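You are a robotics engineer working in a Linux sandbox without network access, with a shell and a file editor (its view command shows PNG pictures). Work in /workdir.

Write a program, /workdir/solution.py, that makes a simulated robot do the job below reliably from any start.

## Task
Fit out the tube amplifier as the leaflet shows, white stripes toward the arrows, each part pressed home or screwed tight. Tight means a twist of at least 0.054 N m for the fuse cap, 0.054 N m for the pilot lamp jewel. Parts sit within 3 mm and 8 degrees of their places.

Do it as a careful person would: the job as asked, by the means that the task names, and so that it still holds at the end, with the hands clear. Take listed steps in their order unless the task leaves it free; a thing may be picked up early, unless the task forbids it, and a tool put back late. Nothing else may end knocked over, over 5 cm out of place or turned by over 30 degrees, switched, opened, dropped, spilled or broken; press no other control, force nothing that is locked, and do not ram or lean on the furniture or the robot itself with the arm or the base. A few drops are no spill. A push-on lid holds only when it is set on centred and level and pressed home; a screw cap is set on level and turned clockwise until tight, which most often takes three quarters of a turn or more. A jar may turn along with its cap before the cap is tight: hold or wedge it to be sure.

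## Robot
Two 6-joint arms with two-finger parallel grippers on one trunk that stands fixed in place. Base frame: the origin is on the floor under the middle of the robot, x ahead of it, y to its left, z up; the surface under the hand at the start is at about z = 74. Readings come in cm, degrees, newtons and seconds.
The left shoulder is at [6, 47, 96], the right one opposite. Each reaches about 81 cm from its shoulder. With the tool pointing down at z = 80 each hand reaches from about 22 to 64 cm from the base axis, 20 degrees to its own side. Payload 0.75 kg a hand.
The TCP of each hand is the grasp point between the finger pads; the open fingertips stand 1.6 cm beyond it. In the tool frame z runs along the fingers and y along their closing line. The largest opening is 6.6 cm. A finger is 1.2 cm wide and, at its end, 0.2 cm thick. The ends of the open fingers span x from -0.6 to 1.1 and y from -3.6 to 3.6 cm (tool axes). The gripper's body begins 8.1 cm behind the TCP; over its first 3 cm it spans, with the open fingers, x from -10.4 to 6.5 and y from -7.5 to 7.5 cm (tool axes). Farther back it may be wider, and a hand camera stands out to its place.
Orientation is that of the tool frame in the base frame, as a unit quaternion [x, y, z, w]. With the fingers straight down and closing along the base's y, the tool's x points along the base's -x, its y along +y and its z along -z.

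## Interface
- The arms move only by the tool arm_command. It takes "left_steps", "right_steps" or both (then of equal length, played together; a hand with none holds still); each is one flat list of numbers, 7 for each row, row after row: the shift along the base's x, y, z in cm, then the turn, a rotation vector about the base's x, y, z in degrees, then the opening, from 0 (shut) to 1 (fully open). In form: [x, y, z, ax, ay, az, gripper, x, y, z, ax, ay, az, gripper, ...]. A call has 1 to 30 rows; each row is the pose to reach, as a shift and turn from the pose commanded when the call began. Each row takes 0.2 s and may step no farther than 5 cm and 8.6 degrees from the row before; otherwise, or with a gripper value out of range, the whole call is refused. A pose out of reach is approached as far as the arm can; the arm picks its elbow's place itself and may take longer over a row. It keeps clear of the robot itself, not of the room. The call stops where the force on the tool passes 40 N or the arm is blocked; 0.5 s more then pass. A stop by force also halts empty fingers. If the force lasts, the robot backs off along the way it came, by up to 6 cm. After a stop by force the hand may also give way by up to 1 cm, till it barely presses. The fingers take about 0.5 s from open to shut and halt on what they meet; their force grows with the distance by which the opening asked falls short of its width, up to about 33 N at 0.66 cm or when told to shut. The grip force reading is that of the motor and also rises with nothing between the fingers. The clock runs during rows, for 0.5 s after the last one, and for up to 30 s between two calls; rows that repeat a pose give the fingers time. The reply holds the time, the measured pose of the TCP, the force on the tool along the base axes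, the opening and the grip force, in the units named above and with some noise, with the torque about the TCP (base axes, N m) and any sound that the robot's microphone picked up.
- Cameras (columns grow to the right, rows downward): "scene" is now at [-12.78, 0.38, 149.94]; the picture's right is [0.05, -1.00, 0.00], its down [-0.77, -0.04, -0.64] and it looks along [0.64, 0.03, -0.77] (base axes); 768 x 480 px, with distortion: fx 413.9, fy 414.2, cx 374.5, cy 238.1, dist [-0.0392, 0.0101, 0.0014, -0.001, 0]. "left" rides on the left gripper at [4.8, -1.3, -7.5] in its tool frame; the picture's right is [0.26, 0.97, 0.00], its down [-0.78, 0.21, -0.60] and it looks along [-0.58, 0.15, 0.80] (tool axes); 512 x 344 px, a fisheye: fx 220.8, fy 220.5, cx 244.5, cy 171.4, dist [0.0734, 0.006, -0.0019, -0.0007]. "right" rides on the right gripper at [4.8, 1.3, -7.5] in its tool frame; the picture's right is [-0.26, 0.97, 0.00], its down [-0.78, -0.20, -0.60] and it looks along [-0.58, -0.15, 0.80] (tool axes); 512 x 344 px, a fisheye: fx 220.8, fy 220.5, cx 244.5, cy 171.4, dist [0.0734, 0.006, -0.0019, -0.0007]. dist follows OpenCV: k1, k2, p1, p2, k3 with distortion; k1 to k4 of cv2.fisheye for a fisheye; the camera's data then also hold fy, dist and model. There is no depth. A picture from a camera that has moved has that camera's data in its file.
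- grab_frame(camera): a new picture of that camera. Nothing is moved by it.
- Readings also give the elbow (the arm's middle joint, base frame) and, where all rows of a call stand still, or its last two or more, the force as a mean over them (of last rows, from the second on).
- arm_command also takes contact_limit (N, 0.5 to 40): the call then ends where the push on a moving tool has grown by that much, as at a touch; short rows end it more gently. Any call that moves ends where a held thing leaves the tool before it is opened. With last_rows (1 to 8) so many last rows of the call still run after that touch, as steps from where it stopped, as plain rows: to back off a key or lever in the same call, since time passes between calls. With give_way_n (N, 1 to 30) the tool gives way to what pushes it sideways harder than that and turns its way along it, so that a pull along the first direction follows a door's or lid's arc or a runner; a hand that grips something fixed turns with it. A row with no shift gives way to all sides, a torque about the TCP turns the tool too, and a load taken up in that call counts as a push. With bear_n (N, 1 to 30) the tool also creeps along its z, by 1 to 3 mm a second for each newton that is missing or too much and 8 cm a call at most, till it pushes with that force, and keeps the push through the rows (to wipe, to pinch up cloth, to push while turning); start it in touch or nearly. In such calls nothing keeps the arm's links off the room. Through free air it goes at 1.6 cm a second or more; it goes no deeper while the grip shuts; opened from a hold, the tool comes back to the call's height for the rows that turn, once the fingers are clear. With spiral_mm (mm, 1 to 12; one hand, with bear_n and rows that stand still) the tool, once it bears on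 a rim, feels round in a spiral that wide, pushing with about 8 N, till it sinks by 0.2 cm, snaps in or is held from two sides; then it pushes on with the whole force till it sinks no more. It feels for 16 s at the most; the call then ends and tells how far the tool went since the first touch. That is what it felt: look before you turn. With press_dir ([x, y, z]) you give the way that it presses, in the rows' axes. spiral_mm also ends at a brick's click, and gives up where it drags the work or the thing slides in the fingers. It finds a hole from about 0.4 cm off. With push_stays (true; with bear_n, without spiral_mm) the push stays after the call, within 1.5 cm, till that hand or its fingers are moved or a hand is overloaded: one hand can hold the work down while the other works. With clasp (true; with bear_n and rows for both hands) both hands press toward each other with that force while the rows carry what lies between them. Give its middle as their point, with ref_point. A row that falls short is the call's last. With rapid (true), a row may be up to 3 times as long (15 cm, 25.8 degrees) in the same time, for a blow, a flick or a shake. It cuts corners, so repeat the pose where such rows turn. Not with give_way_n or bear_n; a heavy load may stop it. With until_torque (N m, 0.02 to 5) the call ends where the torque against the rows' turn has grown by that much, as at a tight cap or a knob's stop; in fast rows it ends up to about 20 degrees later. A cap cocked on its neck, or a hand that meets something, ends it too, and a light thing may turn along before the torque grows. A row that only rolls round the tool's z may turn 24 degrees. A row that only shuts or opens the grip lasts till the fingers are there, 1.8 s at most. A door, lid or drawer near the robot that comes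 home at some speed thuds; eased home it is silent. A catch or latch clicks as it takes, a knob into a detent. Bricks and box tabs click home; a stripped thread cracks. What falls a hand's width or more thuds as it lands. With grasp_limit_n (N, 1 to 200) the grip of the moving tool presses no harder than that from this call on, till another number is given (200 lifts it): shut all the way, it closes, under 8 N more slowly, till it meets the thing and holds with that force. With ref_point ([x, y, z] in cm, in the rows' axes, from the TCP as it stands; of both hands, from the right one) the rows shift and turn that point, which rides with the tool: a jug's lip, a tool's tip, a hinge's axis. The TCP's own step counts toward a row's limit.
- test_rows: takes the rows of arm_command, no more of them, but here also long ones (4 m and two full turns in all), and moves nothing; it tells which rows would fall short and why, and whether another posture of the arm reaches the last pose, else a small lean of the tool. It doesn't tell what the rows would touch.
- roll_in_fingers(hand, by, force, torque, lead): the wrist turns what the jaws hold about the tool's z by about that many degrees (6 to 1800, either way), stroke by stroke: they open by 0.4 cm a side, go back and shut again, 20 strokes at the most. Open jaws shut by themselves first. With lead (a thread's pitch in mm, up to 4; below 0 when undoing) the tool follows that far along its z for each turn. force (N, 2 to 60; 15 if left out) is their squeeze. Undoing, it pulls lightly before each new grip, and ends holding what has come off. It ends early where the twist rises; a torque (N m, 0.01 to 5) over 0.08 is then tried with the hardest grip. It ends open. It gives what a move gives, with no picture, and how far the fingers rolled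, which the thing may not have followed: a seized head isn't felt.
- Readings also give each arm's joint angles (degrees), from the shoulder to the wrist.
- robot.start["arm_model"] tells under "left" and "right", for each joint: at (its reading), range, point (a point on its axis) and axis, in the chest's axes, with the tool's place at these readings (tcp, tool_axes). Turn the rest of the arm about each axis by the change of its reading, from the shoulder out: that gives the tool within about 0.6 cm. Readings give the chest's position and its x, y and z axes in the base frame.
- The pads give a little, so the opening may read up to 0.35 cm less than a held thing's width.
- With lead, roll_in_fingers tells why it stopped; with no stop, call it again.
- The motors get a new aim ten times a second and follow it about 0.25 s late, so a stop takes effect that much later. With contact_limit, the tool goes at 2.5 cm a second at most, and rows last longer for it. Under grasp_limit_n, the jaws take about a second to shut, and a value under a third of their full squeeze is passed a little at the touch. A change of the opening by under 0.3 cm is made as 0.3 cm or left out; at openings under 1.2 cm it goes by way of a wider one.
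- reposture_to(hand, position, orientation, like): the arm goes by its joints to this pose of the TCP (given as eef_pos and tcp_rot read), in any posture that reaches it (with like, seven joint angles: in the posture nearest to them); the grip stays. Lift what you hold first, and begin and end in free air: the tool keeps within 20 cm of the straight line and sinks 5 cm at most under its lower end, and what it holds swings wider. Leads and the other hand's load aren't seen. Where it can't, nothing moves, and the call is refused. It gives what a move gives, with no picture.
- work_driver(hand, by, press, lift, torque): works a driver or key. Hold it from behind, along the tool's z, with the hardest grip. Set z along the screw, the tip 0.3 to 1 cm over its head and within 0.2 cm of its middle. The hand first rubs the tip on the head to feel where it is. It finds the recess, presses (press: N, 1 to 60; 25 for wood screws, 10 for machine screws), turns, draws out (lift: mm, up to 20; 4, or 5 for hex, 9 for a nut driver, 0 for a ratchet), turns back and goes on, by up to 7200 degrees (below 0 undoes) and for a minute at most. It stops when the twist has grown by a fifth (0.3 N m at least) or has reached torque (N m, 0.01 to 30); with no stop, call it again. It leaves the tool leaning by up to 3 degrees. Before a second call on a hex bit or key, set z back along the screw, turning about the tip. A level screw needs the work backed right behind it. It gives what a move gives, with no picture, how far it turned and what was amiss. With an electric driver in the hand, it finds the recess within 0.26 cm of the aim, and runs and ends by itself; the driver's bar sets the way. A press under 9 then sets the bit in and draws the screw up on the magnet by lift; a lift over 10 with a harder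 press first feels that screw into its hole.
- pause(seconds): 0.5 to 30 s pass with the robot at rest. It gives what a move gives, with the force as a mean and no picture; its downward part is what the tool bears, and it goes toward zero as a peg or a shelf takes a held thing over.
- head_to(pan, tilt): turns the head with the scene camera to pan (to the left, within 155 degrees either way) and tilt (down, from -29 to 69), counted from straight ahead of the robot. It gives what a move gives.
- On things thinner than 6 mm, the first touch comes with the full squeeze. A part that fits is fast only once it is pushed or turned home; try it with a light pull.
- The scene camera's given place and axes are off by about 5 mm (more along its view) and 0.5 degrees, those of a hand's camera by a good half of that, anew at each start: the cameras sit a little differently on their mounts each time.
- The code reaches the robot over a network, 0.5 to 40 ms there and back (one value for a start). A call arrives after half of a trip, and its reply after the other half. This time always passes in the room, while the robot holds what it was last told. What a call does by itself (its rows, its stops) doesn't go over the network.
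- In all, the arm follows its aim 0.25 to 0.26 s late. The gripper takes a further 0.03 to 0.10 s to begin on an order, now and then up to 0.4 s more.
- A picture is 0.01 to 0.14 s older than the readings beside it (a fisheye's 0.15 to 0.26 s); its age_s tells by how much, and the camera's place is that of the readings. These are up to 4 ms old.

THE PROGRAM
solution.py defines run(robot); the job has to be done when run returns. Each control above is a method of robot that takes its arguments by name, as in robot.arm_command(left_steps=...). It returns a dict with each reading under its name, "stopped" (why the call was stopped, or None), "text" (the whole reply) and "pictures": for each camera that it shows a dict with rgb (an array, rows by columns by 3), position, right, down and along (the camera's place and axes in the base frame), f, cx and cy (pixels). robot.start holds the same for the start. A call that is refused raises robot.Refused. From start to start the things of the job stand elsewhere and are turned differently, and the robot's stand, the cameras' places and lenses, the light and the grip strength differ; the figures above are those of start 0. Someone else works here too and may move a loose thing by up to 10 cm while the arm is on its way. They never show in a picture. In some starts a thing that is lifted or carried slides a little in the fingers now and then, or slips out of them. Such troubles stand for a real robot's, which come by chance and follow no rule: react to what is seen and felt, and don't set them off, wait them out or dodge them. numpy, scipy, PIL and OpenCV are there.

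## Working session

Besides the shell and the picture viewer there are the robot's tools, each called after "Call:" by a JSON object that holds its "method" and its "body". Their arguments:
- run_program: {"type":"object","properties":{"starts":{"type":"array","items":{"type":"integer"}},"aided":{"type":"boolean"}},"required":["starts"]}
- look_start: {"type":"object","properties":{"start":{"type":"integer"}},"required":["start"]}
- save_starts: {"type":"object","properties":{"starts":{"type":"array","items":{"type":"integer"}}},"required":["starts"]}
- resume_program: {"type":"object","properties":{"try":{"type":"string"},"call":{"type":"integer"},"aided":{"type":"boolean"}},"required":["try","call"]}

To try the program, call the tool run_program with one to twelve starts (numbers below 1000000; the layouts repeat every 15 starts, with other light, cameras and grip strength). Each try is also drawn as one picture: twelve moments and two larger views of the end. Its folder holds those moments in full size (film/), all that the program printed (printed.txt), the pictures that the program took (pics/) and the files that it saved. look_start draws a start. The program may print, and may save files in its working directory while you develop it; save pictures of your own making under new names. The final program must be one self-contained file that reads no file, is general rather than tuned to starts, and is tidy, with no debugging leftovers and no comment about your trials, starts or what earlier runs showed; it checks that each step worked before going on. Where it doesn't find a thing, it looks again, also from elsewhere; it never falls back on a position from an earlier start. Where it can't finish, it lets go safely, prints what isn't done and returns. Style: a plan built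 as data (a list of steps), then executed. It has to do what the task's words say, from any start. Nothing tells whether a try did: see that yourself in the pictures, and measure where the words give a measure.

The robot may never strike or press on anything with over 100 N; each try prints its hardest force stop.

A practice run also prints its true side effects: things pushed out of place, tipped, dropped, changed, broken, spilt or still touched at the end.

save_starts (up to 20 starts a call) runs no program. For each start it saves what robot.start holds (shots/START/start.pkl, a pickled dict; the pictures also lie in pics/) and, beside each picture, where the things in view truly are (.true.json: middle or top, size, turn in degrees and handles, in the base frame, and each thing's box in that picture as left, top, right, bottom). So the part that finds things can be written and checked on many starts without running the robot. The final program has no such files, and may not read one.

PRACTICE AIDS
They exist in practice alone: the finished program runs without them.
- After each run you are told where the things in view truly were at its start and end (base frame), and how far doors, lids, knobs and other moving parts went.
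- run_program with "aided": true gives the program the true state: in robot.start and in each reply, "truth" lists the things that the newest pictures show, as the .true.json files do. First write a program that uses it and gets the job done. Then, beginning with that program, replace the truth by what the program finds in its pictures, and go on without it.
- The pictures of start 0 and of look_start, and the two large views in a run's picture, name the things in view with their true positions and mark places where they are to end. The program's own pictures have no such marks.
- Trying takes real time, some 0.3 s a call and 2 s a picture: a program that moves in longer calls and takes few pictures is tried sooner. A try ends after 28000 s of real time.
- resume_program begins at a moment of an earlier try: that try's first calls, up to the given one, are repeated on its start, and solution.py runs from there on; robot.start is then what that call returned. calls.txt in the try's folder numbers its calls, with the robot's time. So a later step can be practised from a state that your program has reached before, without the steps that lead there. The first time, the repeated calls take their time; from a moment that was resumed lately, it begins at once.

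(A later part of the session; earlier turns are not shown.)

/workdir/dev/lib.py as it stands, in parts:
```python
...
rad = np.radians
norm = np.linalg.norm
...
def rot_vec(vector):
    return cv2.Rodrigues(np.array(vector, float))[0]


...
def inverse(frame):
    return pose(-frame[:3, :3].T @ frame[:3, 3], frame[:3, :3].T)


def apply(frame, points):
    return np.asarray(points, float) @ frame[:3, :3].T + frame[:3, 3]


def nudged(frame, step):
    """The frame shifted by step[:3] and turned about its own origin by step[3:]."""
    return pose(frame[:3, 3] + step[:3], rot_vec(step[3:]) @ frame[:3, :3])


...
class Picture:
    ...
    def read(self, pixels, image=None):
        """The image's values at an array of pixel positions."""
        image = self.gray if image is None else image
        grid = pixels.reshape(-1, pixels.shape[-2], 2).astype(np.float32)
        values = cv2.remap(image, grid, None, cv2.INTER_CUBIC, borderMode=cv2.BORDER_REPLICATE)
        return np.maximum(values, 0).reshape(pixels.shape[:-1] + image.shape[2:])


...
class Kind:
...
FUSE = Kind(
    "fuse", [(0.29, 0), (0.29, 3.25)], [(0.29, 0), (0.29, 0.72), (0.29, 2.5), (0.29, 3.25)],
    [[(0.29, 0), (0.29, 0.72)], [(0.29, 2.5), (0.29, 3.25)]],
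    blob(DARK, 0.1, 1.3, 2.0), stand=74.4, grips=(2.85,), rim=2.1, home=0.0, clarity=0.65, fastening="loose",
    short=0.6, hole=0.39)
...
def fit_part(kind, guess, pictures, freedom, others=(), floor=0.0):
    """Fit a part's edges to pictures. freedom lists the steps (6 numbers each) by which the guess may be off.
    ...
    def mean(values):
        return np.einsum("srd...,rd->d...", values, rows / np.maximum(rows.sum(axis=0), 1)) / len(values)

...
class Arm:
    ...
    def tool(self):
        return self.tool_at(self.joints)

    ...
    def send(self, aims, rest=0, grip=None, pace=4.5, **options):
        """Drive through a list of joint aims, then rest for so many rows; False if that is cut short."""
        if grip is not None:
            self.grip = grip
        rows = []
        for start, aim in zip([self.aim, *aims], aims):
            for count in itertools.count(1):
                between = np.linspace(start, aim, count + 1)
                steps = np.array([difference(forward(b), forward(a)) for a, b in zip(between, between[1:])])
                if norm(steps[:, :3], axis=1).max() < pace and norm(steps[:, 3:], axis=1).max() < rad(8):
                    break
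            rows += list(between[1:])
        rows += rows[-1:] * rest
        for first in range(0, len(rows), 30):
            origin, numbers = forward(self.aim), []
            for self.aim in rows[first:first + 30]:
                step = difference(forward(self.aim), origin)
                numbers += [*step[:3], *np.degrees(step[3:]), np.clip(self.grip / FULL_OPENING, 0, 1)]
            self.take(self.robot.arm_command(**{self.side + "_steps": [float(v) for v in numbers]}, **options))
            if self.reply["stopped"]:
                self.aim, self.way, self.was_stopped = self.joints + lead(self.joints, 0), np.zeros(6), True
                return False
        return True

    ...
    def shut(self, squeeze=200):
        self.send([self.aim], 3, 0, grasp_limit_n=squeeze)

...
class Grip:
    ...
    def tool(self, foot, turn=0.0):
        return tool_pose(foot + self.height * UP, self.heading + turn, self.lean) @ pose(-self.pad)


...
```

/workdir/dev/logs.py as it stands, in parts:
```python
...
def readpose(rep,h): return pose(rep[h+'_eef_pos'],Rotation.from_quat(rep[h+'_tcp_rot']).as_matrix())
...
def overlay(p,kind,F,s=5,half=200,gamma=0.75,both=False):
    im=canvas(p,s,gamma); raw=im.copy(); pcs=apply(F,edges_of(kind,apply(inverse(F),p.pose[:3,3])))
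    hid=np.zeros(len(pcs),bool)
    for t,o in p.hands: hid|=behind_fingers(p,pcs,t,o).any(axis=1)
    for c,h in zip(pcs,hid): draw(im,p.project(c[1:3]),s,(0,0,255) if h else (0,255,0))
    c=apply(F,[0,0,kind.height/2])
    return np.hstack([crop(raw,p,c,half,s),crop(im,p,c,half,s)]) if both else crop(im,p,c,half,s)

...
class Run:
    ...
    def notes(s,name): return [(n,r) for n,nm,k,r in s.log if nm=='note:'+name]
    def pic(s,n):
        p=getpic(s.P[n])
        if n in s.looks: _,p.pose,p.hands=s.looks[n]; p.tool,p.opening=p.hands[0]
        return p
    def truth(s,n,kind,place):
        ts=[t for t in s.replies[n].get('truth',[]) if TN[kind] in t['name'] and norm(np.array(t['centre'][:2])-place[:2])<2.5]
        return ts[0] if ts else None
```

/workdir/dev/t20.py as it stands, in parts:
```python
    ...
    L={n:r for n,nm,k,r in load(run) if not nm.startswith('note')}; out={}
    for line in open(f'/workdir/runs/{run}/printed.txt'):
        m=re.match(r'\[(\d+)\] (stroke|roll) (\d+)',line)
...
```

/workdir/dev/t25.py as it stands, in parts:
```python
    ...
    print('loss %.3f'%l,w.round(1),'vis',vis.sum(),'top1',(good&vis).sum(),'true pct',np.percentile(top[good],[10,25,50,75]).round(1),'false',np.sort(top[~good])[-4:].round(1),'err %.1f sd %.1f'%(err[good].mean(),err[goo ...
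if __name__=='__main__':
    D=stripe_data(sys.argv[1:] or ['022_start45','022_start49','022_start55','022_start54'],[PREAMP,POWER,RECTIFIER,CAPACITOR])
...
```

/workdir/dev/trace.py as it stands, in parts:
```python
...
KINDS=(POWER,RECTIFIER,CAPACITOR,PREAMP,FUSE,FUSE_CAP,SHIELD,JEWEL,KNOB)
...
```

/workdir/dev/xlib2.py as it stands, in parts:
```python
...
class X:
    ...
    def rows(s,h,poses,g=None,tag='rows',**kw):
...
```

View /workdir/v/a.png

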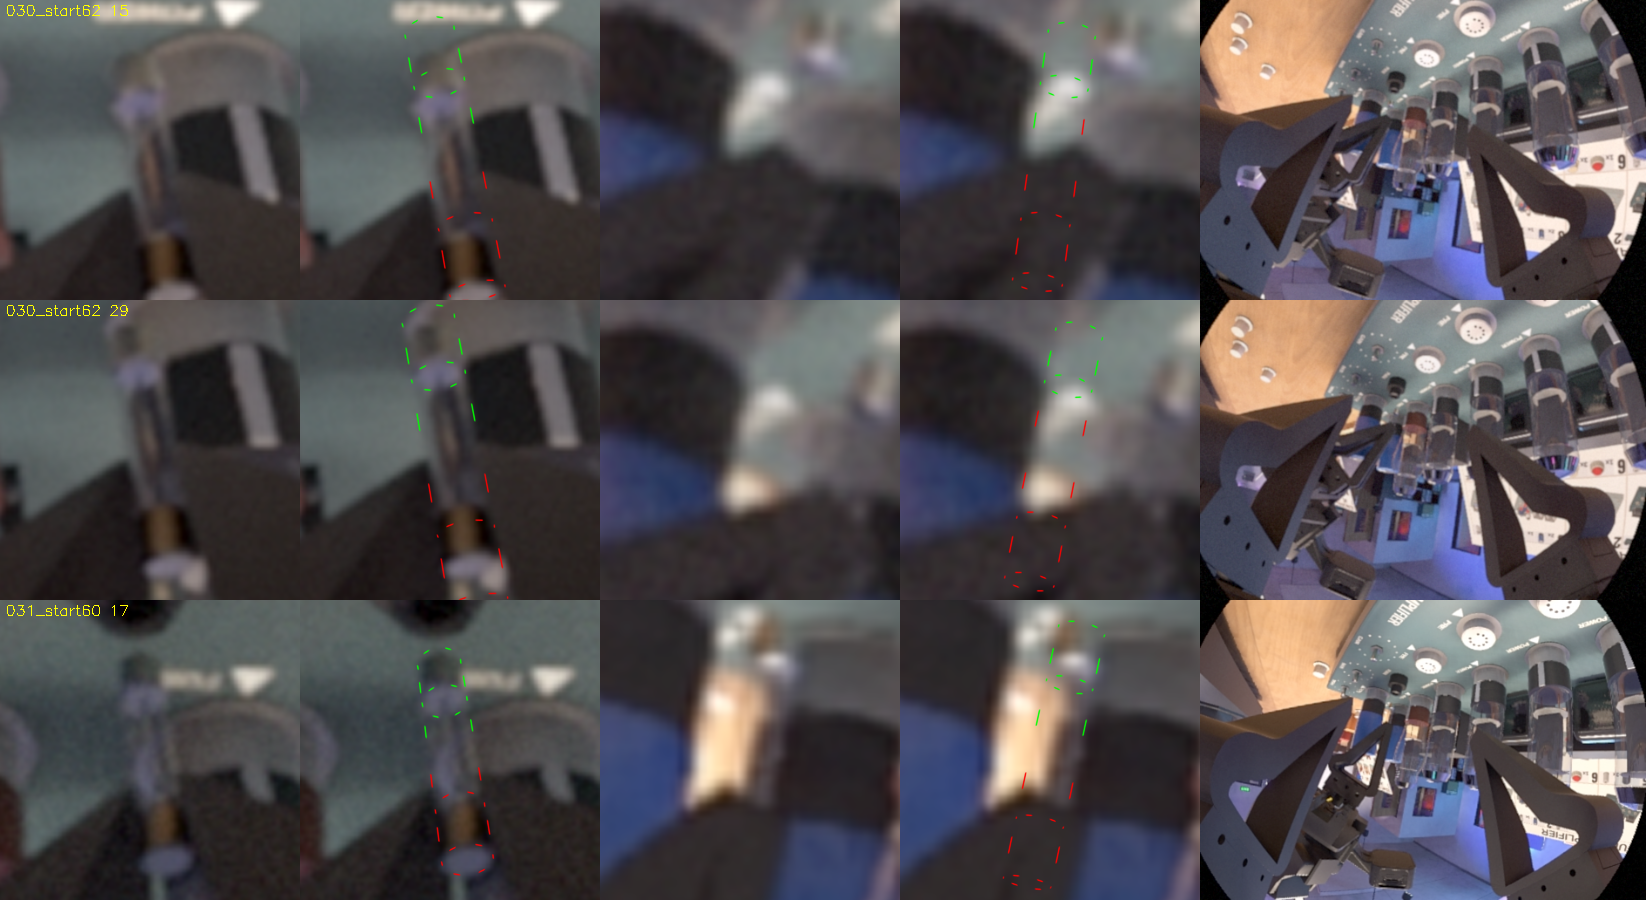

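```bash
cd /workdir/dev; cat t33.py; ls ../runs | tr '\n' ' '; cat sum.py
```

```text
from logs import *
import re,collections
def vec(s): return np.array([float(x) for x in s.split()])
rows=collections.defaultdict(list)
for run in sys.argv[1:]:
  for d in sorted(glob.glob(f'/workdir/runs/{run}_start*')):
    t=open(d+'/printed.txt').read()
    ends=np.array([vec(x) for x in re.findall(r'END.*TRUE d \[(.*?)\]',t)]); bias=np.median(ends,0); bias[2]=0
    for b in t.split('===== ')[1:]:
        name=b.split(' (')[0]
        for i,m in enumerate(re.finditer(r'\[(\d+)\]  view (\S+) fits (\S+) (\S+) moved \[(.*?)\].*TRUE d \[(.*?)\] yaw (\S+) tilt (\S+)',b)):
            if m[2]!='None' or i>1: break
            mv=vec(m[5]); mv=np.array([-mv[1],mv[0],mv[2]]); e=vec(m[6])-bias
            rows[name].append((os.path.basename(d),int(m[1]),i,float(m[3]),float(m[4]),e+mv,e,m[8]))
for name,r in rows.items():
    pr=np.array([x[5] for x in r]); po=np.array([x[6] for x in r])
    print(name,len(r),'prior mean',pr.mean(0),'sd',pr.std(0),'| post mean',po.mean(0),'sd',po.std(0), 'slid',sum(x[4]>x[3]+0.08 for x in r))
    for x in r:
        if norm(x[5][:2])>0.25 or norm(x[6][:2])>0.22 or x[4]>x[3]+0.08: print('     ',*x)
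002_start1 003_start0 004_start7 005_start0 006_start0 006_start15 006_start30 007_start19 007_start4 007_start6 007_start7 008_start4 009_start4 010_start4 011_start4 012_start4 013_start4 014_start4 015_start4 016_start19 016_start4 016_start7 017_start4 018_start4 019_start45 019_start46 019_start47 019_start48 019_start50 019_start51 019_start52 019_start53 020_start49 020_start54 020_start55 020_start56 020_start57 020_start58 020_start59 021_start49 022_start45 022_start49 022_start54 022_start55 023_start49 023_start53 024_start53 025_start53 026_start53 027_start60 027_start61 027_start62 027_start63 027_start64 027_start65 027_start69 027_start70 028_start60 029_start62 030_start62 031_start60 import sys,glob,re
for d in sorted(glob.glob('/workdir/runs/%s*'%sys.argv[1])):
    out=[];cur=None
    for l in open(d+'/printed.txt'):
        l=l.rstrip(); m=re.match(r'\[(\d+)\] ===== (\S+)( cap)?',l)
        if m: cur={'k':m[2][:3]+('C' if m[3] else ''),'n':m[1],'x':'','hop':-2,'press':0,'st':0}; out.append(cur); continue
        if cur is None:
            if not l.startswith('['): print('   !',l[:150])
            continue
        if ' view ' in l: cur['hop']+=1; cur['x']+='w'*('own' in l)
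        elif ' pressed' in l: cur['press']+=1
        elif ' stroke ' in l: cur['st']+=1
        elif 'TWIST' in l: cur['x']+='T'
        elif 'put back' in l: cur['x']+='B'
        elif ' END' in l:
            m=re.search(r'yaw (-?\d+) tilt (\d+)',l)
            if m and cur['k'] in('pow','rec','cap','pre') and abs(int(m[1]))>3: cur['x']+=' yaw'+m[1]
            if float(re.search(r'END fit (\S+)',l)[1])<0.36: cur['x']+=' end'+re.search(r'END fit (\S+)',l)[1]
            if m and int(m[2])>3: cur['x']+=' tilt'+m[2]
        elif re.match(r'\s+\[\d+\]',l):
            m=re.search(r'stopped[^:]*: ([^;(]*)|heard: ([^|]*)',l)
            if m and m[0]!='heard: snap' and 'snap' not in m[0]: cur['x']+=' <%s %s>'%(l.split()[0],(m[1] or m[2])[:28])
        elif not l.startswith('['): cur['x']+=' !'+l[:90]
    print(d.split('/')[-1],' '.join('%s@%s%s%s%s%s;'%(c['k'],c['n'],' h%d'%c['hop'] if c['hop']>0 else '',' p%d'%c['press'] if c['press']>1 else '',' s%d'%c['st'] if c['st'] else '',c['x']) for c in out if c['hop']>0 or c['press']>1 or c['st'] or c['x']))
```

```bash
cd /workdir/dev; cat > t40.py <<'E'
# fuse in-hand variants, own view only
from logs import *
import lib,re
def cases(kind,runs):
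    for run in runs:
        R=Run(run); txt=open(f'/workdir/runs/{run}/printed.txt').read()
        tr={int(m[1]):(np.array([float(x) for x in m[2].split()]),int(m[3])) for m in re.finditer(r'\[(\d+)\]  view .*TRUE d \[(.*?)\] yaw \S+ tilt (\d+)',txt)}
        ends=np.array([[float(x) for x in v.split()] for v in re.findall(r'END.*TRUE d \[(.*?)\]',txt)])
        bias=np.median(ends,0) if len(ends)>3 else np.array([0,-.15,0]); bias[2]=0
        v2=dict(R.notes('view2')); prior=None; lastn=-99
        locs=[n for n,r in R.notes('locate')]
        for n,r in R.notes('view'):
            if r[0]!=kind.name or n not in tr: continue
            m=v2[n][1][0][0] if n in v2 else n
            p=R.pic(m); W,T,C=r[1:4]
            if any(lastn<l<n for l in locs): prior=inverse(p.tool)@T; k=0
            lastn=n; k+=1
            true=W[:3,3]+C[:3,:3]@(tr[n][0]-bias)
            yield run,n,k,p,p.tool@prior,true,tr[n][1]
def fit(kind,p,guess,h,ah,ax,tilt,hands=True):
    across=p.tool[:3,1]; axis=guess[:3,2]; ahead=np.cross(across,axis); pivot=-h*axis
    fr=[np.r_[s,0,0,0] for s in (0.1*across,ah*ahead,ax*axis)]+[np.r_[np.cross(t,pivot),t] for t in (rad(tilt)*across,rad(.7)*ahead)]
    H=p.hands
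    if not hands: p.hands=[]
    r=fit_part(kind,guess,[p],fr); p.hands=H; return r[0],r[1],np.array([across,ahead,axis])
if __name__=='__main__':
  runs=[os.path.basename(d) for d in sorted(glob.glob('/workdir/runs/02[7-9]_*')+glob.glob('/workdir/runs/03[01]_*'))]
  ims=[]
  for run,n,k,p,G,true,tilt in cases(FUSE,runs):
    out='%s %d #%d tilt %d'%(run[:3]+run[-2:],n,k,tilt); first=True
    for args in [(.08,.08,.8,False),(.08,.08,6,False),(.1,.4,6,False),(.1,.4,6,True)]:
        Fr,s,B=fit(FUSE,p,G,2.85,*args)
        if first: out+=' prior %s'%(B@(G[:3,3]-true)); first=False
        out+=' | %.2f %s t%.0f'%(s,B@(Fr[:3,3]-true),np.degrees(norm(Fr[:2,2])))
        if args==(.1,.4,6,False):
            H=p.hands; p.hands=[]; im=overlay(p,FUSE,Fr,3,90,both=True); p.hands=H; cv2.putText(im,'%s %d'%(run[:3]+run[-2:],n),(5,15),0,.5,(0,255,255)); ims.append(im)
    print(out)
  while len(ims)%5: ims.append(0*ims[0])
  cv2.imwrite('/workdir/v/a.png',np.vstack([np.hstack(ims[i:i+5]) for i in range(0,len(ims),5)]))
E
python3 t40.py
```

```text
02760 304 #1 tilt 1 prior [-0.02 -0.3   0.29] | 0.42 [-0.02 -0.35  0.35] t1 | 0.49 [-0.04 -0.17  0.19] t5 | 0.49 [-0.05 -0.13  0.14] t4 | 0.59 [-0.02 -0.3   0.29] t1
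02760 306 #2 tilt 1 prior [ 0.   -0.36  0.4 ] | 0.39 [ 0.   -0.42  0.3 ] t1 | 0.48 [-0.01 -0.17  0.31] t5 | 0.47 [-0.   -0.25  0.23] t2 | 0.60 [ 0.02 -0.87  0.68] t10
02760 318 #3 tilt 12 prior [-0.08 -0.54  0.36] | 0.43 [-0.06 -0.61  0.26] t7 | 0.44 [-0.06 -0.61  0.26] t7 | 0.43 [-0.07 -0.57  0.22] t8 | 0.53 [-0.06 -0.61  0.24] t9
02760 327 #4 tilt 20 prior [ 0.05 -0.59  0.21] | 0.48 [ 0.08 -0.63  0.14] t12 | 0.47 [ 0.07 -0.63  0.15] t12 | 0.48 [ 0.03 -0.3  -0.29] t6 | 0.67 [ 0.05 -0.35 -0.25] t7
02760 339 #5 tilt 24 prior [ 0.01 -0.52  0.28] | 0.50 [ 0.02 -0.69  0.24] t14 | 0.52 [ 0.02 -0.73  0.21] t16 | 0.53 [ 0.02 -0.7   0.17] t16 | 0.49 [ 0.01 -0.6   0.66] t14
02760 349 #6 tilt 23 prior [-0.04 -0.59  0.29] | 0.40 [-0.08 -0.44  0.41] t12 | 0.46 [-0.08 -0.35  0.37] t9 | 0.45 [-0.08 -0.37  0.4 ] t8 | 0.67 [-0.07 -0.43  0.44] t9
02760 361 #7 tilt 28 prior [-0.05 -0.49  0.22] | 0.38 [-0.12 -0.36  0.3 ] t11 | 0.39 [-0.11 -0.34  0.31] t10 | 0.39 [-0.1  -0.4   0.36] t10 | 0.42 [ 0.1  -0.02  0.18] t3
02760 373 #8 tilt 36 prior [-0.02 -0.28  0.14] | 0.32 [ 0.08 -0.25  0.17] t9 | 0.32 [ 0.08 -0.25  0.17] t9 | 0.39 [ 0.07 -0.26  0.34] t9 | 0.36 [ 0.08 -0.18  0.11] t8
02761 322 #1 tilt 0 prior [0.07 0.12 0.12] | 0.45 [0.07 0.12 0.1 ] t4 | 0.45 [0.07 0.12 0.09] t4 | 0.56 [ 0.03  0.33 -0.22] t8 | 0.68 [ 0.05  0.24 -0.1 ] t6
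02761 324 #2 tilt 4 prior [-0.01 -0.04 -0.05] | 0.40 [ 0.   -0.09  0.  ] t1 | 0.43 [ 0.01 -0.1  -0.01] t2 | 0.44 [ 0.02 -0.2   0.12] t4 | 0.52 [ 0.   -0.1   0.01] t1
02762 285 #1 tilt 0 prior [ 0.06 -0.69  0.29] | 0.40 [ 0.05 -0.65  0.29] t4 | 0.40 [ 0.05 -0.68  0.31] t5 | 0.40 [ 0.05 -0.65  0.3 ] t4 | 0.47 [ 0.07 -0.79  0.39] t5
02762 288 #2 tilt 4 prior [ 0.12 -0.53  0.24] | 0.30 [ 0.12 -0.55  0.26] t0 | 0.33 [ 0.13 -0.7   0.25] t3 | 0.36 [ 0.13 -0.53  0.1 ] t0 | 0.46 [-0.01 -0.67 -0.08] t2
02762 297 #3 tilt 6 prior [ 0.14 -0.58  0.27] | 0.29 [ 0.14 -0.54  0.31] t1 | 0.29 [ 0.14 -0.53  0.32] t2 | 0.33 [ 0.12 -0.64 -0.09] t1 | 0.48 [ 0.14 -0.8   0.02] t2
02763 355 #1 tilt 0 prior [ 0.   -0.05  0.16] | 0.40 [ 0.02 -0.05  0.12] t7 | 0.38 [ 0.02 -0.12  0.22] t4 | 0.45 [-0.01  0.07 -0.1 ] t9 | 0.56 [ 0.   -0.03  0.11] t8
02763 357 #2 tilt 7 prior [ 0.03 -0.23  0.07] | 0.34 [ 0.04 -0.2  -0.05] t1 | 0.36 [ 0.06 -0.18 -0.04] t2 | 0.45 [-0.03 -0.1  -0.26] t2 | 0.50 [ 0.   -0.2  -0.02] t1
02764 299 #1 tilt 0 prior [ 0.1  -0.1   0.07] | 0.48 [ 0.12 -0.08  0.03] t0 | 0.48 [ 0.12 -0.09  0.03] t0 | 0.48 [ 0.11 -0.04 -0.05] t0 | 0.66 [ 0.1   0.11 -0.21] t5
02764 301 #2 tilt 0 prior [ 0.01 -0.1   0.04] | 0.45 [ 0.04 -0.1   0.03] t0 | 0.45 [ 0.04 -0.12  0.02] t1 | 0.49 [ 0.05 -0.19 -0.01] t2 | 0.58 [ 0.    0.13 -0.33] t5
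02764 309 #3 tilt 4 prior [ 0.03 -0.28  0.06] | 0.28 [ 0.13 -0.24  0.06] t4 | 0.43 [0.   0.06 0.09] t1 | 0.43 [0.01 0.06 0.09] t1 | 0.37 [ 0.06  0.08 -0.45] t3
02765 333 #1 tilt 0 prior [ 0.03 -0.11  0.13] | 0.42 [ 0.04 -0.13  0.16] t6 | 0.46 [ 0.05 -0.17  0.19] t3 | 0.46 [ 0.06 -0.2   0.24] t3 | 0.70 [ 0.03 -0.08  0.06] t8
02765 335 #2 tilt 6 prior [-0.04 -0.24  0.13] | 0.39 [ 0.04 -0.27  0.17] t1 | 0.39 [ 0.04 -0.29  0.17] t2 | 0.51 [-0.02 -0.07 -0.21] t2 | 0.60 [ 0.01 -0.17 -0.01] t2
02769 469 #1 tilt 0 prior [ 0.05 -0.05 -0.02] | 0.52 [ 0.05 -0.08 -0.03] t1 | 0.52 [ 0.05 -0.08 -0.03] t1 | 0.52 [ 0.04 -0.08 -0.03] t1 | 0.69 [ 0.05 -0.14  0.03] t2
02769 471 #2 tilt 0 prior [-0.01 -0.    0.05] | 0.52 [-0.01 -0.01  0.05] t1 | 0.52 [-0.01 -0.01  0.05] t1 | 0.52 [-0.01 -0.    0.04] t1 | 0.68 [-0.01  0.01  0.03] t0
02770 423 #1 tilt 0 prior [0.02 0.03 0.02] | 0.51 [ 0.03  0.05 -0.02] t0 | 0.51 [ 0.03  0.05 -0.01] t0 | 0.52 [ 0.02  0.08 -0.07] t0 | 0.77 [-0.    0.21 -0.2 ] t3
02770 425 #2 tilt 0 prior [-0.06  0.03  0.02] | 0.46 [-0.03 -0.01  0.01] t1 | 0.45 [-0.04 -0.02  0.  ] t1 | 0.46 [-0.04  0.   -0.03] t1 | 0.60 [-0.04 -0.02 -0.  ] t1
02860 13 #1 tilt 0 prior [-0.07 -0.03  0.02] | 0.55 [-0.03 -0.03 -0.01] t0 | 0.55 [-0.03 -0.03 -0.02] t0 | 0.55 [-0.03 -0.01 -0.04] t1 | 0.56 [-0.06 -0.09  0.04] t1
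02860 16 #2 tilt 0 prior [-0.   -0.04 -0.02] | 0.44 [ 0.   -0.01 -0.07] t1 | 0.43 [ 0.    0.01 -0.06] t1 | 0.44 [-0.    0.04 -0.1 ] t1 | 0.56 [-0.02  0.24 -0.26] t6
02860 26 #3 tilt 5 prior [ 0.   -0.2   0.04] | 0.49 [ 0.01 -0.18 -0.01] t4 | 0.48 [ 0.01 -0.17  0.  ] t4 | 0.48 [ 0.01 -0.14 -0.03] t4 | 0.59 [-0.01  0.11 -0.23] t1
02860 35 #4 tilt 5 prior [-0.03 -0.21 -0.02] | 0.43 [-0.   -0.23 -0.05] t5 | 0.44 [-0.   -0.28 -0.05] t6 | 0.45 [-0.01 -0.24 -0.07] t6 | 0.50 [-0.05  0.18 -0.36] t3
02962 11 #1 tilt 0 prior [ 0.13 -0.68  0.41] | 0.39 [ 0.14 -0.77  0.48] t2 | 0.48 [ 0.11 -0.53  0.32] t3 | 0.48 [ 0.1 -0.5  0.3] t3 | 0.56 [ 0.14 -0.75  0.45] t1
02962 14 #2 tilt 1 prior [ 0.12 -0.64  0.34] | 0.26 [ 0.12 -0.7   0.39] t0 | 0.33 [ 0.12 -0.39  0.42] t4 | 0.36 [ 0.14 -0.82  0.18] t3 | 0.31 [ 0.   -1.08  0.09] t7
02962 27 #3 tilt 1 prior [ 0.1  -0.58  0.39] | 0.26 [-0.04 -0.55  0.42] t0 | 0.33 [ 0.11 -0.71  0.43] t3 | 0.33 [ 0.11 -0.73  0.45] t3 | 0.35 [-0.05 -0.46 -0.12] t3
02962 40 #4 tilt 1 prior [ 0.11 -0.66  0.39] | 0.30 [ 0.06 -0.67  0.46] t1 | 0.36 [ 0.14 -0.88  0.25] t3 | 0.36 [ 0.14 -0.85  0.23] t4 | 0.40 [ 0.11 -0.65  0.09] t1
02962 50 #5 tilt 1 prior [ 0.11 -0.68  0.4 ] | 0.34 [ 0.09 -0.68  0.44] t2 | 0.32 [ 0.1  -0.67  0.43] t2 | 0.34 [ 0.1  -0.87  0.06] t5 | 0.41 [ 0.09 -0.83  0.03] t4
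03062 11 #1 tilt 0 prior [ 0.03  0.07 -0.03] | 0.44 [ 0.03 -0.02 -0.08] t1 | 0.45 [ 0.03 -0.02 -0.09] t1 | 0.45 [ 0.03 -0.01 -0.1 ] t1 | 0.49 [ 0.02  0.06 -0.15] t1
03062 15 #2 tilt 0 prior [-0.01  0.18  0.28] | 0.41 [-0.04  0.11  0.23] t0 | 0.42 [-0.03  0.08  0.23] t1 | 0.42 [-0.03  0.09  0.22] t1 | 0.38 [-0.03  0.06  0.24] t1
03062 29 #3 tilt 5 prior [-0.02  0.18 -0.02] | 0.43 [-0.04  0.11 -0.06] t4 | 0.41 [-0.04  0.08 -0.06] t3 | 0.44 [-0.01 -0.2   0.13] t1 | 0.46 [-0.06  0.55 -0.3 ] t12
03160 13 #1 tilt 0 prior [-0.02 -0.03  0.06] | 0.51 [ 0.03 -0.01  0.05] t1 | 0.51 [ 0.03 -0.01  0.04] t1 | 0.50 [ 0.03 -0.02  0.03] t1 | 0.50 [ 0.02  0.07 -0.02] t2
03160 17 #2 tilt 1 prior [-0.12 -0.03  0.12] | 0.44 [-0.1   0.06  0.08] t0 | 0.44 [-0.1   0.07  0.09] t1 | 0.45 [-0.11  0.1   0.05] t0 | 0.62 [-0.13  0.25 -0.06] t5
```

View /workdir/v/a.png

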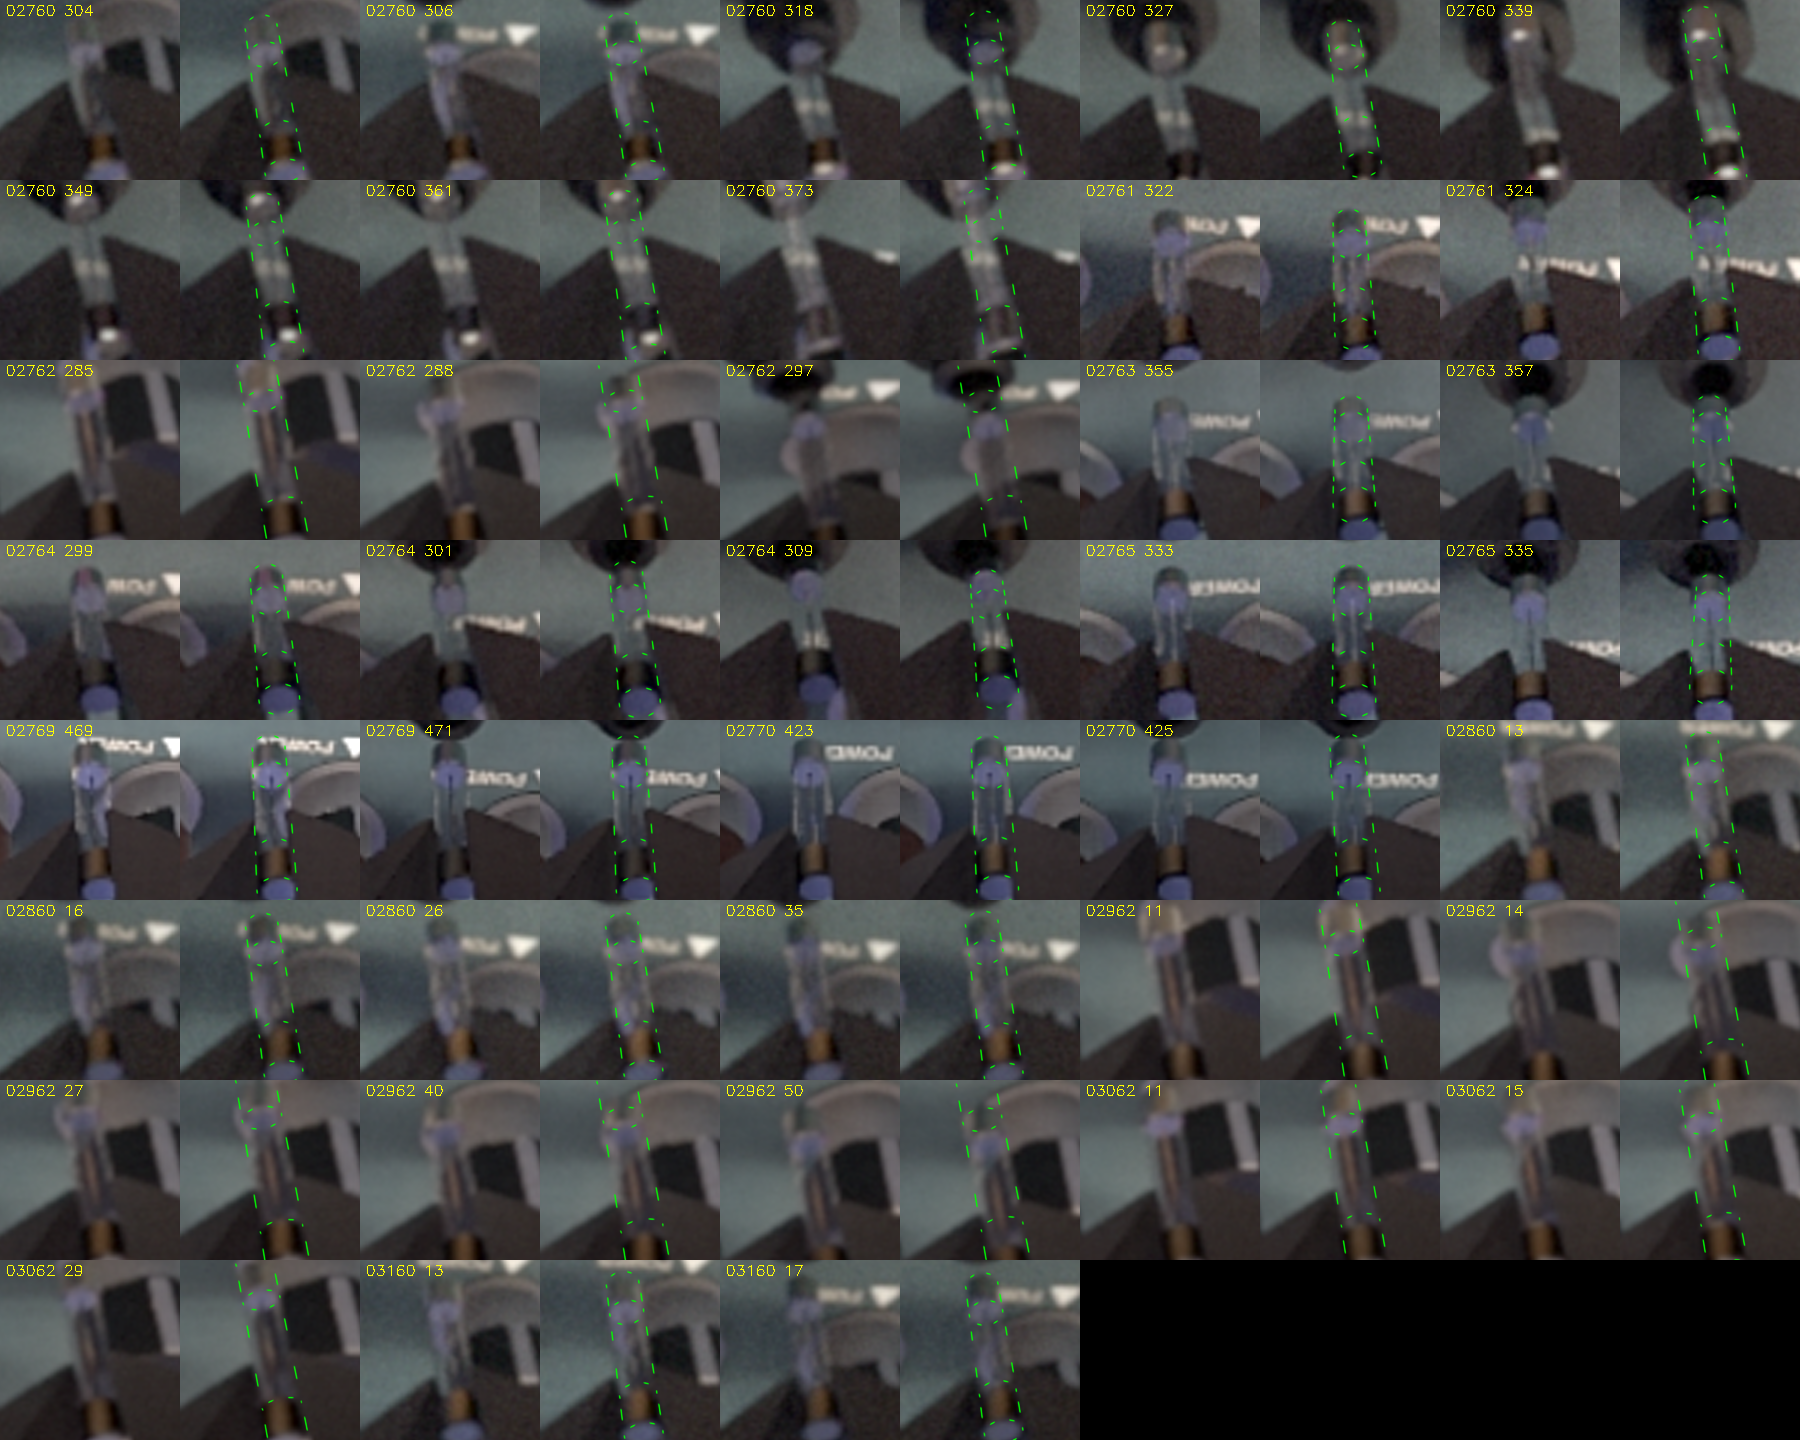

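```bash
cd /workdir/dev; cat > t40.py <<'E'
# in-hand variants, own view only
from logs import *
import lib,re
def cases(kind,runs):
    for run in runs:
        R=Run(run); txt=open(f'/workdir/runs/{run}/printed.txt').read()
        tr={int(m[1]):(np.array([float(x) for x in m[2].split()]),int(m[3])) for m in re.finditer(r'\[(\d+)\]  view .*TRUE d \[(.*?)\] yaw \S+ tilt (\d+)',txt)}
        hs={int(m[1]):float(m[2]) for m in re.finditer(r'\[(\d+)\] choose .* h (\S+) lean',txt)}
        ends=np.array([[float(x) for x in v.split()] for v in re.findall(r'END.*TRUE d \[(.*?)\]',txt)])
        bias=np.median(ends,0) if len(ends)>3 else np.array([0,-.15,0]); bias[2]=0
        v2=dict(R.notes('view2')); prior=None; lastn=-99
        locs=R.notes('locate'); shuts=[n for n,nm,kw,r in R.log if nm=='arm_command' and kw.get('grasp_limit_n')==200]
        for n,r in R.notes('view'):
            if r[0]!=kind.name or n not in tr: continue
            m=v2[n][1][0][0] if n in v2 else n
            p=R.pic(m); W,T,C=r[1:4]; side=p.cam
            ln,lr=[l for l in locs if l[0]<n][-1]
            if ln>lastn:
                k=0; sh=[s for s in shuts if s>ln][0]; q=R.pic(ln)
                tool=q.tool@inverse(readpose(R.P[ln][3],side))@readpose(R.replies[sh],side)
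                prior=inverse(tool)@lr[1]; prior[1,3]=0; prior[:3,:3]=rot_vec(np.cross(prior[:3,2],prior[:3,2]*[1,0,1]))@prior[:3,:3]
            lastn=n; k+=1
            t=R.truth(m,kind,W[:3,3]); t2=R.truth(n,kind,W[:3,3])
            true=W[:3,3]+C[:3,:3]@(tr[n][0]-bias)   # xy of the middle, z of the foot
            h=hs[max(x for x in hs if x<n)]; h=min(kind.grips,key=lambda g:abs(g-h))
            yield NS(run=run[:3]+run[-2:],n=n,k=k,p=p,G=p.tool@prior,true=true,tilt=tr[n][1],h=h,kind=kind)
def fit(c,ah,ax,tilt,hands=True,G=None,kind=None):
    p=c.p; guess=c.G if G is None else G
    across=p.tool[:3,1]; axis=guess[:3,2]; ahead=np.cross(across,axis); pivot=-c.h*axis
    fr=[np.r_[s,0,0,0] for s in (0.1*across,ah*ahead,ax*axis)]+[np.r_[np.cross(t,pivot),t] for t in (rad(tilt)*across,rad(.7)*ahead)]
    H=p.hands
    if not hands: p.hands=[]
    r=fit_part(kind or c.kind,guess,[p],fr); p.hands=H; return r[0],r[1]
def err(c,Fr):
    across=c.p.tool[:3,1]; axis=c.G[:3,2]; B=np.array([across,np.cross(across,axis),axis])
    return B@(np.r_[apply(Fr,[0,0,c.kind.height/2])[:2],Fr[2,3]]-c.true)
def tl(Fr): return np.degrees(norm(Fr[:2,2]))
runs=[os.path.basename(d) for d in sorted(glob.glob('/workdir/runs/02[7-9]_*')+glob.glob('/workdir/runs/03[01]_*'))]
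if __name__=='__main__':
  ims=[]
  for c in cases(FUSE,runs):
    out='%s %d #%d tilt %2d prior %s t%.0f'%(c.run,c.n,c.k,c.tilt,err(c,c.G),tl(c.G))
    for args in [(.08,.08,.8,False),(.08,.08,6,False),(.1,.4,6,False)]:
        Fr,s=fit(c,*args)
        out+=' | %.2f %s t%.0f'%(s,err(c,Fr),tl(Fr))
        if args==(.08,.08,6,False):
            p=c.p; H=p.hands; p.hands=[]; im=overlay(p,FUSE,Fr,3,100,both=True); p.hands=H; cv2.putText(im,'%s %d'%(c.run,c.n),(5,15),0,.5,(0,255,255)); ims.append(im)
    print(out)
  while len(ims)%5: ims.append(0*ims[0])
  cv2.imwrite('/workdir/v/a.png',np.vstack([np.hstack(ims[i:i+5]) for i in range(0,len(ims),5)]))
E
python3 t40.py
```

```text
02760 304 #1 tilt  1 prior [-0.02 -0.62 -0.04] t0 | 0.26 [ 0.02 -0.56 -0.04] t1 | 0.31 [ 0.01 -0.51 -0.05] t2 | 0.34 [ 0.05 -0.74  0.28] t5
02760 306 #2 tilt  1 prior [-0.   -0.66  0.07] t1 | 0.39 [ 0.05 -0.57 -0.  ] t1 | 0.46 [ 0.05 -0.6   0.02] t3 | 0.47 [ 0.05 -0.56 -0.01] t3
02760 318 #3 tilt 12 prior [-0.08 -0.63  0.05] t8 | 0.39 [-0.04 -0.6  -0.02] t8 | 0.40 [-0.04 -0.62 -0.01] t7 | 0.40 [-0.04 -0.58 -0.04] t7
02760 327 #4 tilt 20 prior [ 0.05 -0.55 -0.04] t13 | 0.37 [ 0.11 -0.6  -0.11] t13 | 0.48 [ 0.08 -0.32 -0.09] t5 | 0.44 [ 0.07 -0.38 -0.58] t7
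02760 339 #5 tilt 24 prior [-0.03 -0.48  0.03] t13 | 0.43 [ 0.01 -0.52 -0.05] t13 | 0.49 [-0.02 -0.33  0.  ] t7 | 0.43 [ 0.02 -0.63 -0.06] t20
02760 349 #6 tilt 23 prior [-0.04 -0.55  0.04] t13 | 0.31 [ 0.   -0.58 -0.03] t13 | 0.31 [-0.02 -0.43  0.08] t12 | 0.31 [ 0.   -0.52 -0.08] t13
02760 361 #7 tilt 28 prior [-0.07 -0.46 -0.04] t13 | 0.42 [-0.09 -0.34 -0.04] t11 | 0.45 [-0.09 -0.36 -0.04] t9 | 0.45 [-0.09 -0.37 -0.04] t9
02760 373 #8 tilt 36 prior [-0.03 -0.31 -0.15] t10 | 0.36 [-0.04 -0.29 -0.21] t10 | 0.37 [-0.03 -0.3  -0.2 ] t9 | 0.37 [-0.04 -0.24 -0.25] t10
02761 322 #1 tilt  0 prior [ 0.08 -0.08  0.29] t0 | 0.46 [ 0.08 -0.03  0.25] t0 | 0.46 [ 0.08 -0.04  0.27] t1 | 0.47 [0.07 0.02 0.19] t1
02761 324 #2 tilt  4 prior [-0.   -0.13  0.11] t4 | 0.44 [ 0.02 -0.1   0.12] t4 | 0.43 [ 0.02 -0.1   0.07] t2 | 0.43 [ 0.01 -0.08  0.03] t2
02762 285 #1 tilt  0 prior [ 0.01 -0.22  0.04] t0 | 0.38 [-0.   -0.22  0.07] t0 | 0.38 [ 0.   -0.23  0.07] t1 | 0.38 [ 0.   -0.24  0.07] t1
02762 288 #2 tilt  4 prior [ 0.07 -0.18 -0.01] t4 | 0.36 [ 0.07 -0.2   0.02] t4 | 0.36 [ 0.07 -0.19  0.02] t4 | 0.36 [ 0.07 -0.21  0.03] t4
02762 297 #3 tilt  6 prior [ 0.09 -0.25  0.02] t5 | 0.37 [ 0.06 -0.19  0.03] t6 | 0.40 [ 0.06 -0.22  0.05] t7 | 0.41 [ 0.06 -0.24  0.06] t7
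02763 355 #1 tilt  0 prior [-0.03 -0.1   0.11] t0 | 0.38 [-0.   -0.1   0.09] t0 | 0.39 [-0.   -0.1   0.09] t1 | 0.39 [-0.01 -0.08  0.06] t1
02763 357 #2 tilt  7 prior [ 0.01 -0.06  0.02] t7 | 0.40 [-0.01 -0.03 -0.02] t7 | 0.39 [-0.01 -0.03 -0.02] t7 | 0.41 [-0.02  0.03 -0.1 ] t7
02764 299 #1 tilt  0 prior [ 0.1  -0.12  0.08] t0 | 0.48 [ 0.12 -0.1   0.05] t0 | 0.48 [ 0.12 -0.1   0.05] t0 | 0.49 [ 0.11 -0.05 -0.04] t0
02764 301 #2 tilt  0 prior [ 0.01 -0.11  0.05] t0 | 0.45 [ 0.04 -0.1   0.04] t0 | 0.45 [ 0.04 -0.1   0.03] t1 | 0.50 [ 0.04 -0.13  0.  ] t2
02764 309 #3 tilt  4 prior [ 0.03 -0.18  0.08] t4 | 0.28 [ 0.13 -0.14  0.07] t4 | 0.42 [0.02 0.01 0.09] t1 | 0.42 [0.03 0.01 0.09] t1
02765 333 #1 tilt  0 prior [ 0.02 -0.14  0.02] t0 | 0.47 [ 0.03 -0.14 -0.01] t1 | 0.47 [ 0.03 -0.14 -0.  ] t2 | 0.47 [ 0.02 -0.13 -0.02] t2
02765 335 #2 tilt  6 prior [-0.06 -0.09  0.03] t6 | 0.40 [-0.01 -0.08  0.01] t6 | 0.41 [-0.01 -0.07  0.01] t7 | 0.47 [-0.05  0.05  0.18] t0
02769 469 #1 tilt  0 prior [ 0.05 -0.05 -0.03] t0 | 0.51 [ 0.02 -0.07 -0.03] t1 | 0.51 [ 0.02 -0.06 -0.03] t1 | 0.51 [ 0.02 -0.06 -0.03] t1
02769 471 #2 tilt  0 prior [-0.01  0.01  0.04] t0 | 0.52 [-0.03  0.01  0.05] t1 | 0.52 [-0.03  0.01  0.04] t1 | 0.52 [-0.03  0.01  0.04] t1
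02770 423 #1 tilt  0 prior [ 0.02 -0.01  0.03] t0 | 0.51 [ 0.03  0.04 -0.  ] t0 | 0.51 [0.04 0.03 0.  ] t0 | 0.51 [ 0.01  0.07 -0.07] t1
02770 425 #2 tilt  0 prior [-0.05 -0.01  0.02] t0 | 0.46 [-0.02 -0.01  0.03] t1 | 0.46 [-0.02 -0.    0.02] t1 | 0.45 [-0.02  0.    0.02] t1
02860 13 #1 tilt  0 prior [-0.07 -0.03  0.02] t0 | 0.53 [-0.04 -0.03 -0.01] t0 | 0.54 [-0.04 -0.02 -0.02] t0 | 0.55 [-0.05  0.01 -0.04] t1
02860 16 #2 tilt  0 prior [ 0.01 -0.05 -0.02] t1 | 0.43 [ 0.02 -0.02 -0.07] t1 | 0.43 [ 0.02 -0.02 -0.06] t1 | 0.44 [ 0.02  0.02 -0.1 ] t1
02860 26 #3 tilt  5 prior [ 0.01 -0.07  0.05] t5 | 0.50 [ 0.02 -0.06  0.  ] t4 | 0.48 [ 0.02 -0.06  0.01] t4 | 0.48 [ 0.01 -0.02 -0.02] t4
02860 35 #4 tilt  5 prior [-0.04 -0.08 -0.01] t5 | 0.43 [-0.01 -0.09 -0.04] t5 | 0.45 [-0.03 -0.02 -0.04] t3 | 0.45 [-0.02 -0.07 -0.06] t6
02962 11 #1 tilt  0 prior [ 0.07 -0.12 -0.  ] t0 | 0.41 [ 0.06 -0.18  0.06] t0 | 0.41 [ 0.06 -0.18  0.06] t1 | 0.42 [ 0.06 -0.23  0.09] t0
02962 14 #2 tilt  1 prior [ 0.05 -0.11 -0.07] t1 | 0.38 [ 0.06 -0.05 -0.05] t1 | 0.38 [ 0.06 -0.05 -0.05] t2 | 0.38 [ 0.06 -0.05 -0.05] t2
02962 27 #3 tilt  1 prior [ 0.04 -0.04 -0.03] t1 | 0.34 [ 0.03 -0.06  0.01] t1 | 0.36 [ 0.03 -0.12  0.  ] t3 | 0.37 [ 0.04 -0.13  0.02] t2
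02962 40 #4 tilt  1 prior [ 0.06 -0.11 -0.03] t1 | 0.28 [ 0.03 -0.12  0.01] t1 | 0.35 [ 0.08 -0.35  0.01] t8 | 0.23 [ 0.04 -0.06 -0.54] t3
02962 50 #5 tilt  1 prior [ 0.05 -0.08 -0.02] t1 | 0.40 [ 0.03 -0.14  0.02] t2 | 0.41 [ 0.03 -0.12  0.01] t3 | 0.40 [ 0.03 -0.13  0.01] t3
03062 11 #1 tilt  0 prior [ 0.03  0.06 -0.03] t0 | 0.44 [ 0.02 -0.01 -0.07] t1 | 0.45 [ 0.02 -0.   -0.08] t1 | 0.45 [ 0.01  0.01 -0.09] t1
03062 15 #2 tilt  0 prior [-0.01  0.16  0.29] t0 | 0.41 [-0.04  0.09  0.24] t0 | 0.42 [-0.03  0.1   0.24] t1 | 0.42 [-0.03  0.11  0.23] t1
03062 29 #3 tilt  5 prior [-0.02  0.03  0.  ] t5 | 0.43 [-0.03 -0.03 -0.04] t4 | 0.42 [-0.03 -0.02 -0.05] t3 | 0.41 [-0.03 -0.01 -0.06] t3
03160 13 #1 tilt  0 prior [-0.02 -0.03  0.06] t0 | 0.51 [ 0.02 -0.01  0.05] t1 | 0.50 [ 0.02 -0.01  0.05] t1 | 0.52 [0.01 0.02 0.02] t1
03160 17 #2 tilt  1 prior [-0.11 -0.01  0.12] t1 | 0.44 [-0.09  0.07  0.08] t0 | 0.44 [-0.09  0.06  0.09] t1 | 0.45 [-0.09  0.1   0.05] t0
```

```bash
cd /workdir/dev; cat > t41.py <<'E'
from t40 import *
import pickle
if not os.path.exists('cases.pkl'):
    C={k:[c for c in cases(KINDS[k],runs[:8]) if c.k<=2] for k in KINDS}
else: C=None
rng=np.random.default_rng(1)
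for k in KINDS:
    kind=KINDS[k]; rows=[]
    for c in C[k][:40]:
        h=kind is not FUSE
        F,sf=fit(c,.08,.08,.8,h); S,ss=fit(c,.45 if h else .1,.45,6,h); S2,ss2=fit(c,.2 if h else .1,.45,6,h)
        # a simulated slide
        across=c.p.tool[:3,1]; axis=c.G[:3,2]; ahead=np.cross(across,axis); t=rad(rng.normal()*3)*across
        G2=nudged(c.G,np.r_[ahead*rng.normal()*.15+axis*rng.normal()*.35+np.cross(t,-c.h*axis),t])
        F3,sf3=fit(c,.08,.08,.8,h,G2); S3,ss3=fit(c,.2 if h else .1,.45,6,h,G2); 
        rows.append([sf,ss,ss2,sf3,ss3]+[norm(err(c,x)[:2]) for x in (c.G,F,S,S2,G2,F3,S3)]+[abs(tl(x)-c.tilt) for x in (F,S,S2,F3,S3)])
    r=np.array(rows); q=lambda a:'%.2f/%.2f'%(np.median(a),np.percentile(a,92))
    print(k,len(r),'scores',r[:,:5].mean(0),'gain45 %s gain20 %s'%(q(r[:,1]-r[:,0]),q(r[:,2]-r[:,0])),'max',(r[:,2]-r[:,0]).max().round(2))
    print('    err prior %s firm %s slid45 %s slid20 %s | perturbed %s firm %s slid %s chosen %s'%(*[q(r[:,i]) for i in range(5,12)],q(np.where(r[:,4]>r[:,3]+.06,r[:,11],r[:,10]))),'tilt err',[q(r[:,i]) for i in range(12,17)])
E
time python3 t41.py
```

```text
power tube 40 scores [0.52 0.54 0.53 0.46 0.53] gain45 0.01/0.07 gain20 0.00/0.06 max 0.1
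    err prior 0.07/0.16 firm 0.07/0.12 slid45 0.10/0.17 slid20 0.10/0.17 | perturbed 0.16/0.33 firm 0.10/0.21 slid 0.10/0.17 chosen 0.09/0.18 tilt err ['0.35/0.79', '0.42/0.93', '0.41/0.89', '0.64/3.20', '0.49/1.10']
rectifier 16 scores [0.52 0.52 0.52 0.45 0.52] gain45 -0.00/0.00 gain20 -0.00/0.00 max 0.01
    err prior 0.10/0.20 firm 0.09/0.13 slid45 0.10/0.15 slid20 0.10/0.15 | perturbed 0.22/0.38 firm 0.14/0.28 slid 0.09/0.14 chosen 0.09/0.14 tilt err ['0.37/0.61', '0.34/0.81', '0.34/0.81', '0.60/3.56', '0.31/0.65']
capacitor 34 scores [0.64 0.66 0.66 0.51 0.65] gain45 0.00/0.06 gain20 0.00/0.05 max 0.07
    err prior 0.10/0.16 firm 0.08/0.15 slid45 0.09/0.17 slid20 0.09/0.17 | perturbed 0.21/0.42 firm 0.14/0.49 slid 0.08/0.17 chosen 0.09/0.17 tilt err ['0.44/0.85', '0.39/1.01', '0.41/1.00', '0.78/4.66', '0.48/1.03']
preamp tube 40 scores [0.51 0.52 0.52 0.44 0.51] gain45 0.00/0.05 gain20 0.00/0.04 max 0.06
    err prior 0.11/0.22 firm 0.09/0.15 slid45 0.09/0.20 slid20 0.09/0.19 | perturbed 0.12/0.31 firm 0.12/0.26 slid 0.10/0.20 chosen 0.11/0.21 tilt err ['0.47/0.90', '0.71/2.51', '0.70/1.59', '1.33/3.13', '0.65/2.12']
fuse 16 scores [0.43 0.44 0.44 0.39 0.44] gain45 0.00/0.06 gain20 0.00/0.06 max 0.09
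    err prior 0.11/0.54 firm 0.10/0.49 slid45 0.08/0.50 slid20 0.08/0.50 | perturbed 0.14/0.51 firm 0.12/0.51 slid 0.13/0.57 chosen 0.12/0.51 tilt err ['0.26/0.88', '1.14/3.08', '1.14/3.08', '1.70/3.19', '1.53/7.11']Traceback (most recent call last):
  File "/workdir/dev/t41.py", line 18, in <module>
    print(k,len(r),'scores',r[:,:5].mean(0),'gain45 %s gain20 %s'%(q(r[:,1]-r[:,0]),q(r[:,2]-r[:,0])),'max',(r[:,2]-r[:,0]).max().round(2))
                            ~^^^^^^
IndexError: too many indices for array: array is 1-dimensional, but 2 were indexed

real	0m30.549s
user	0m29.826s
sys	0m1.353s
```

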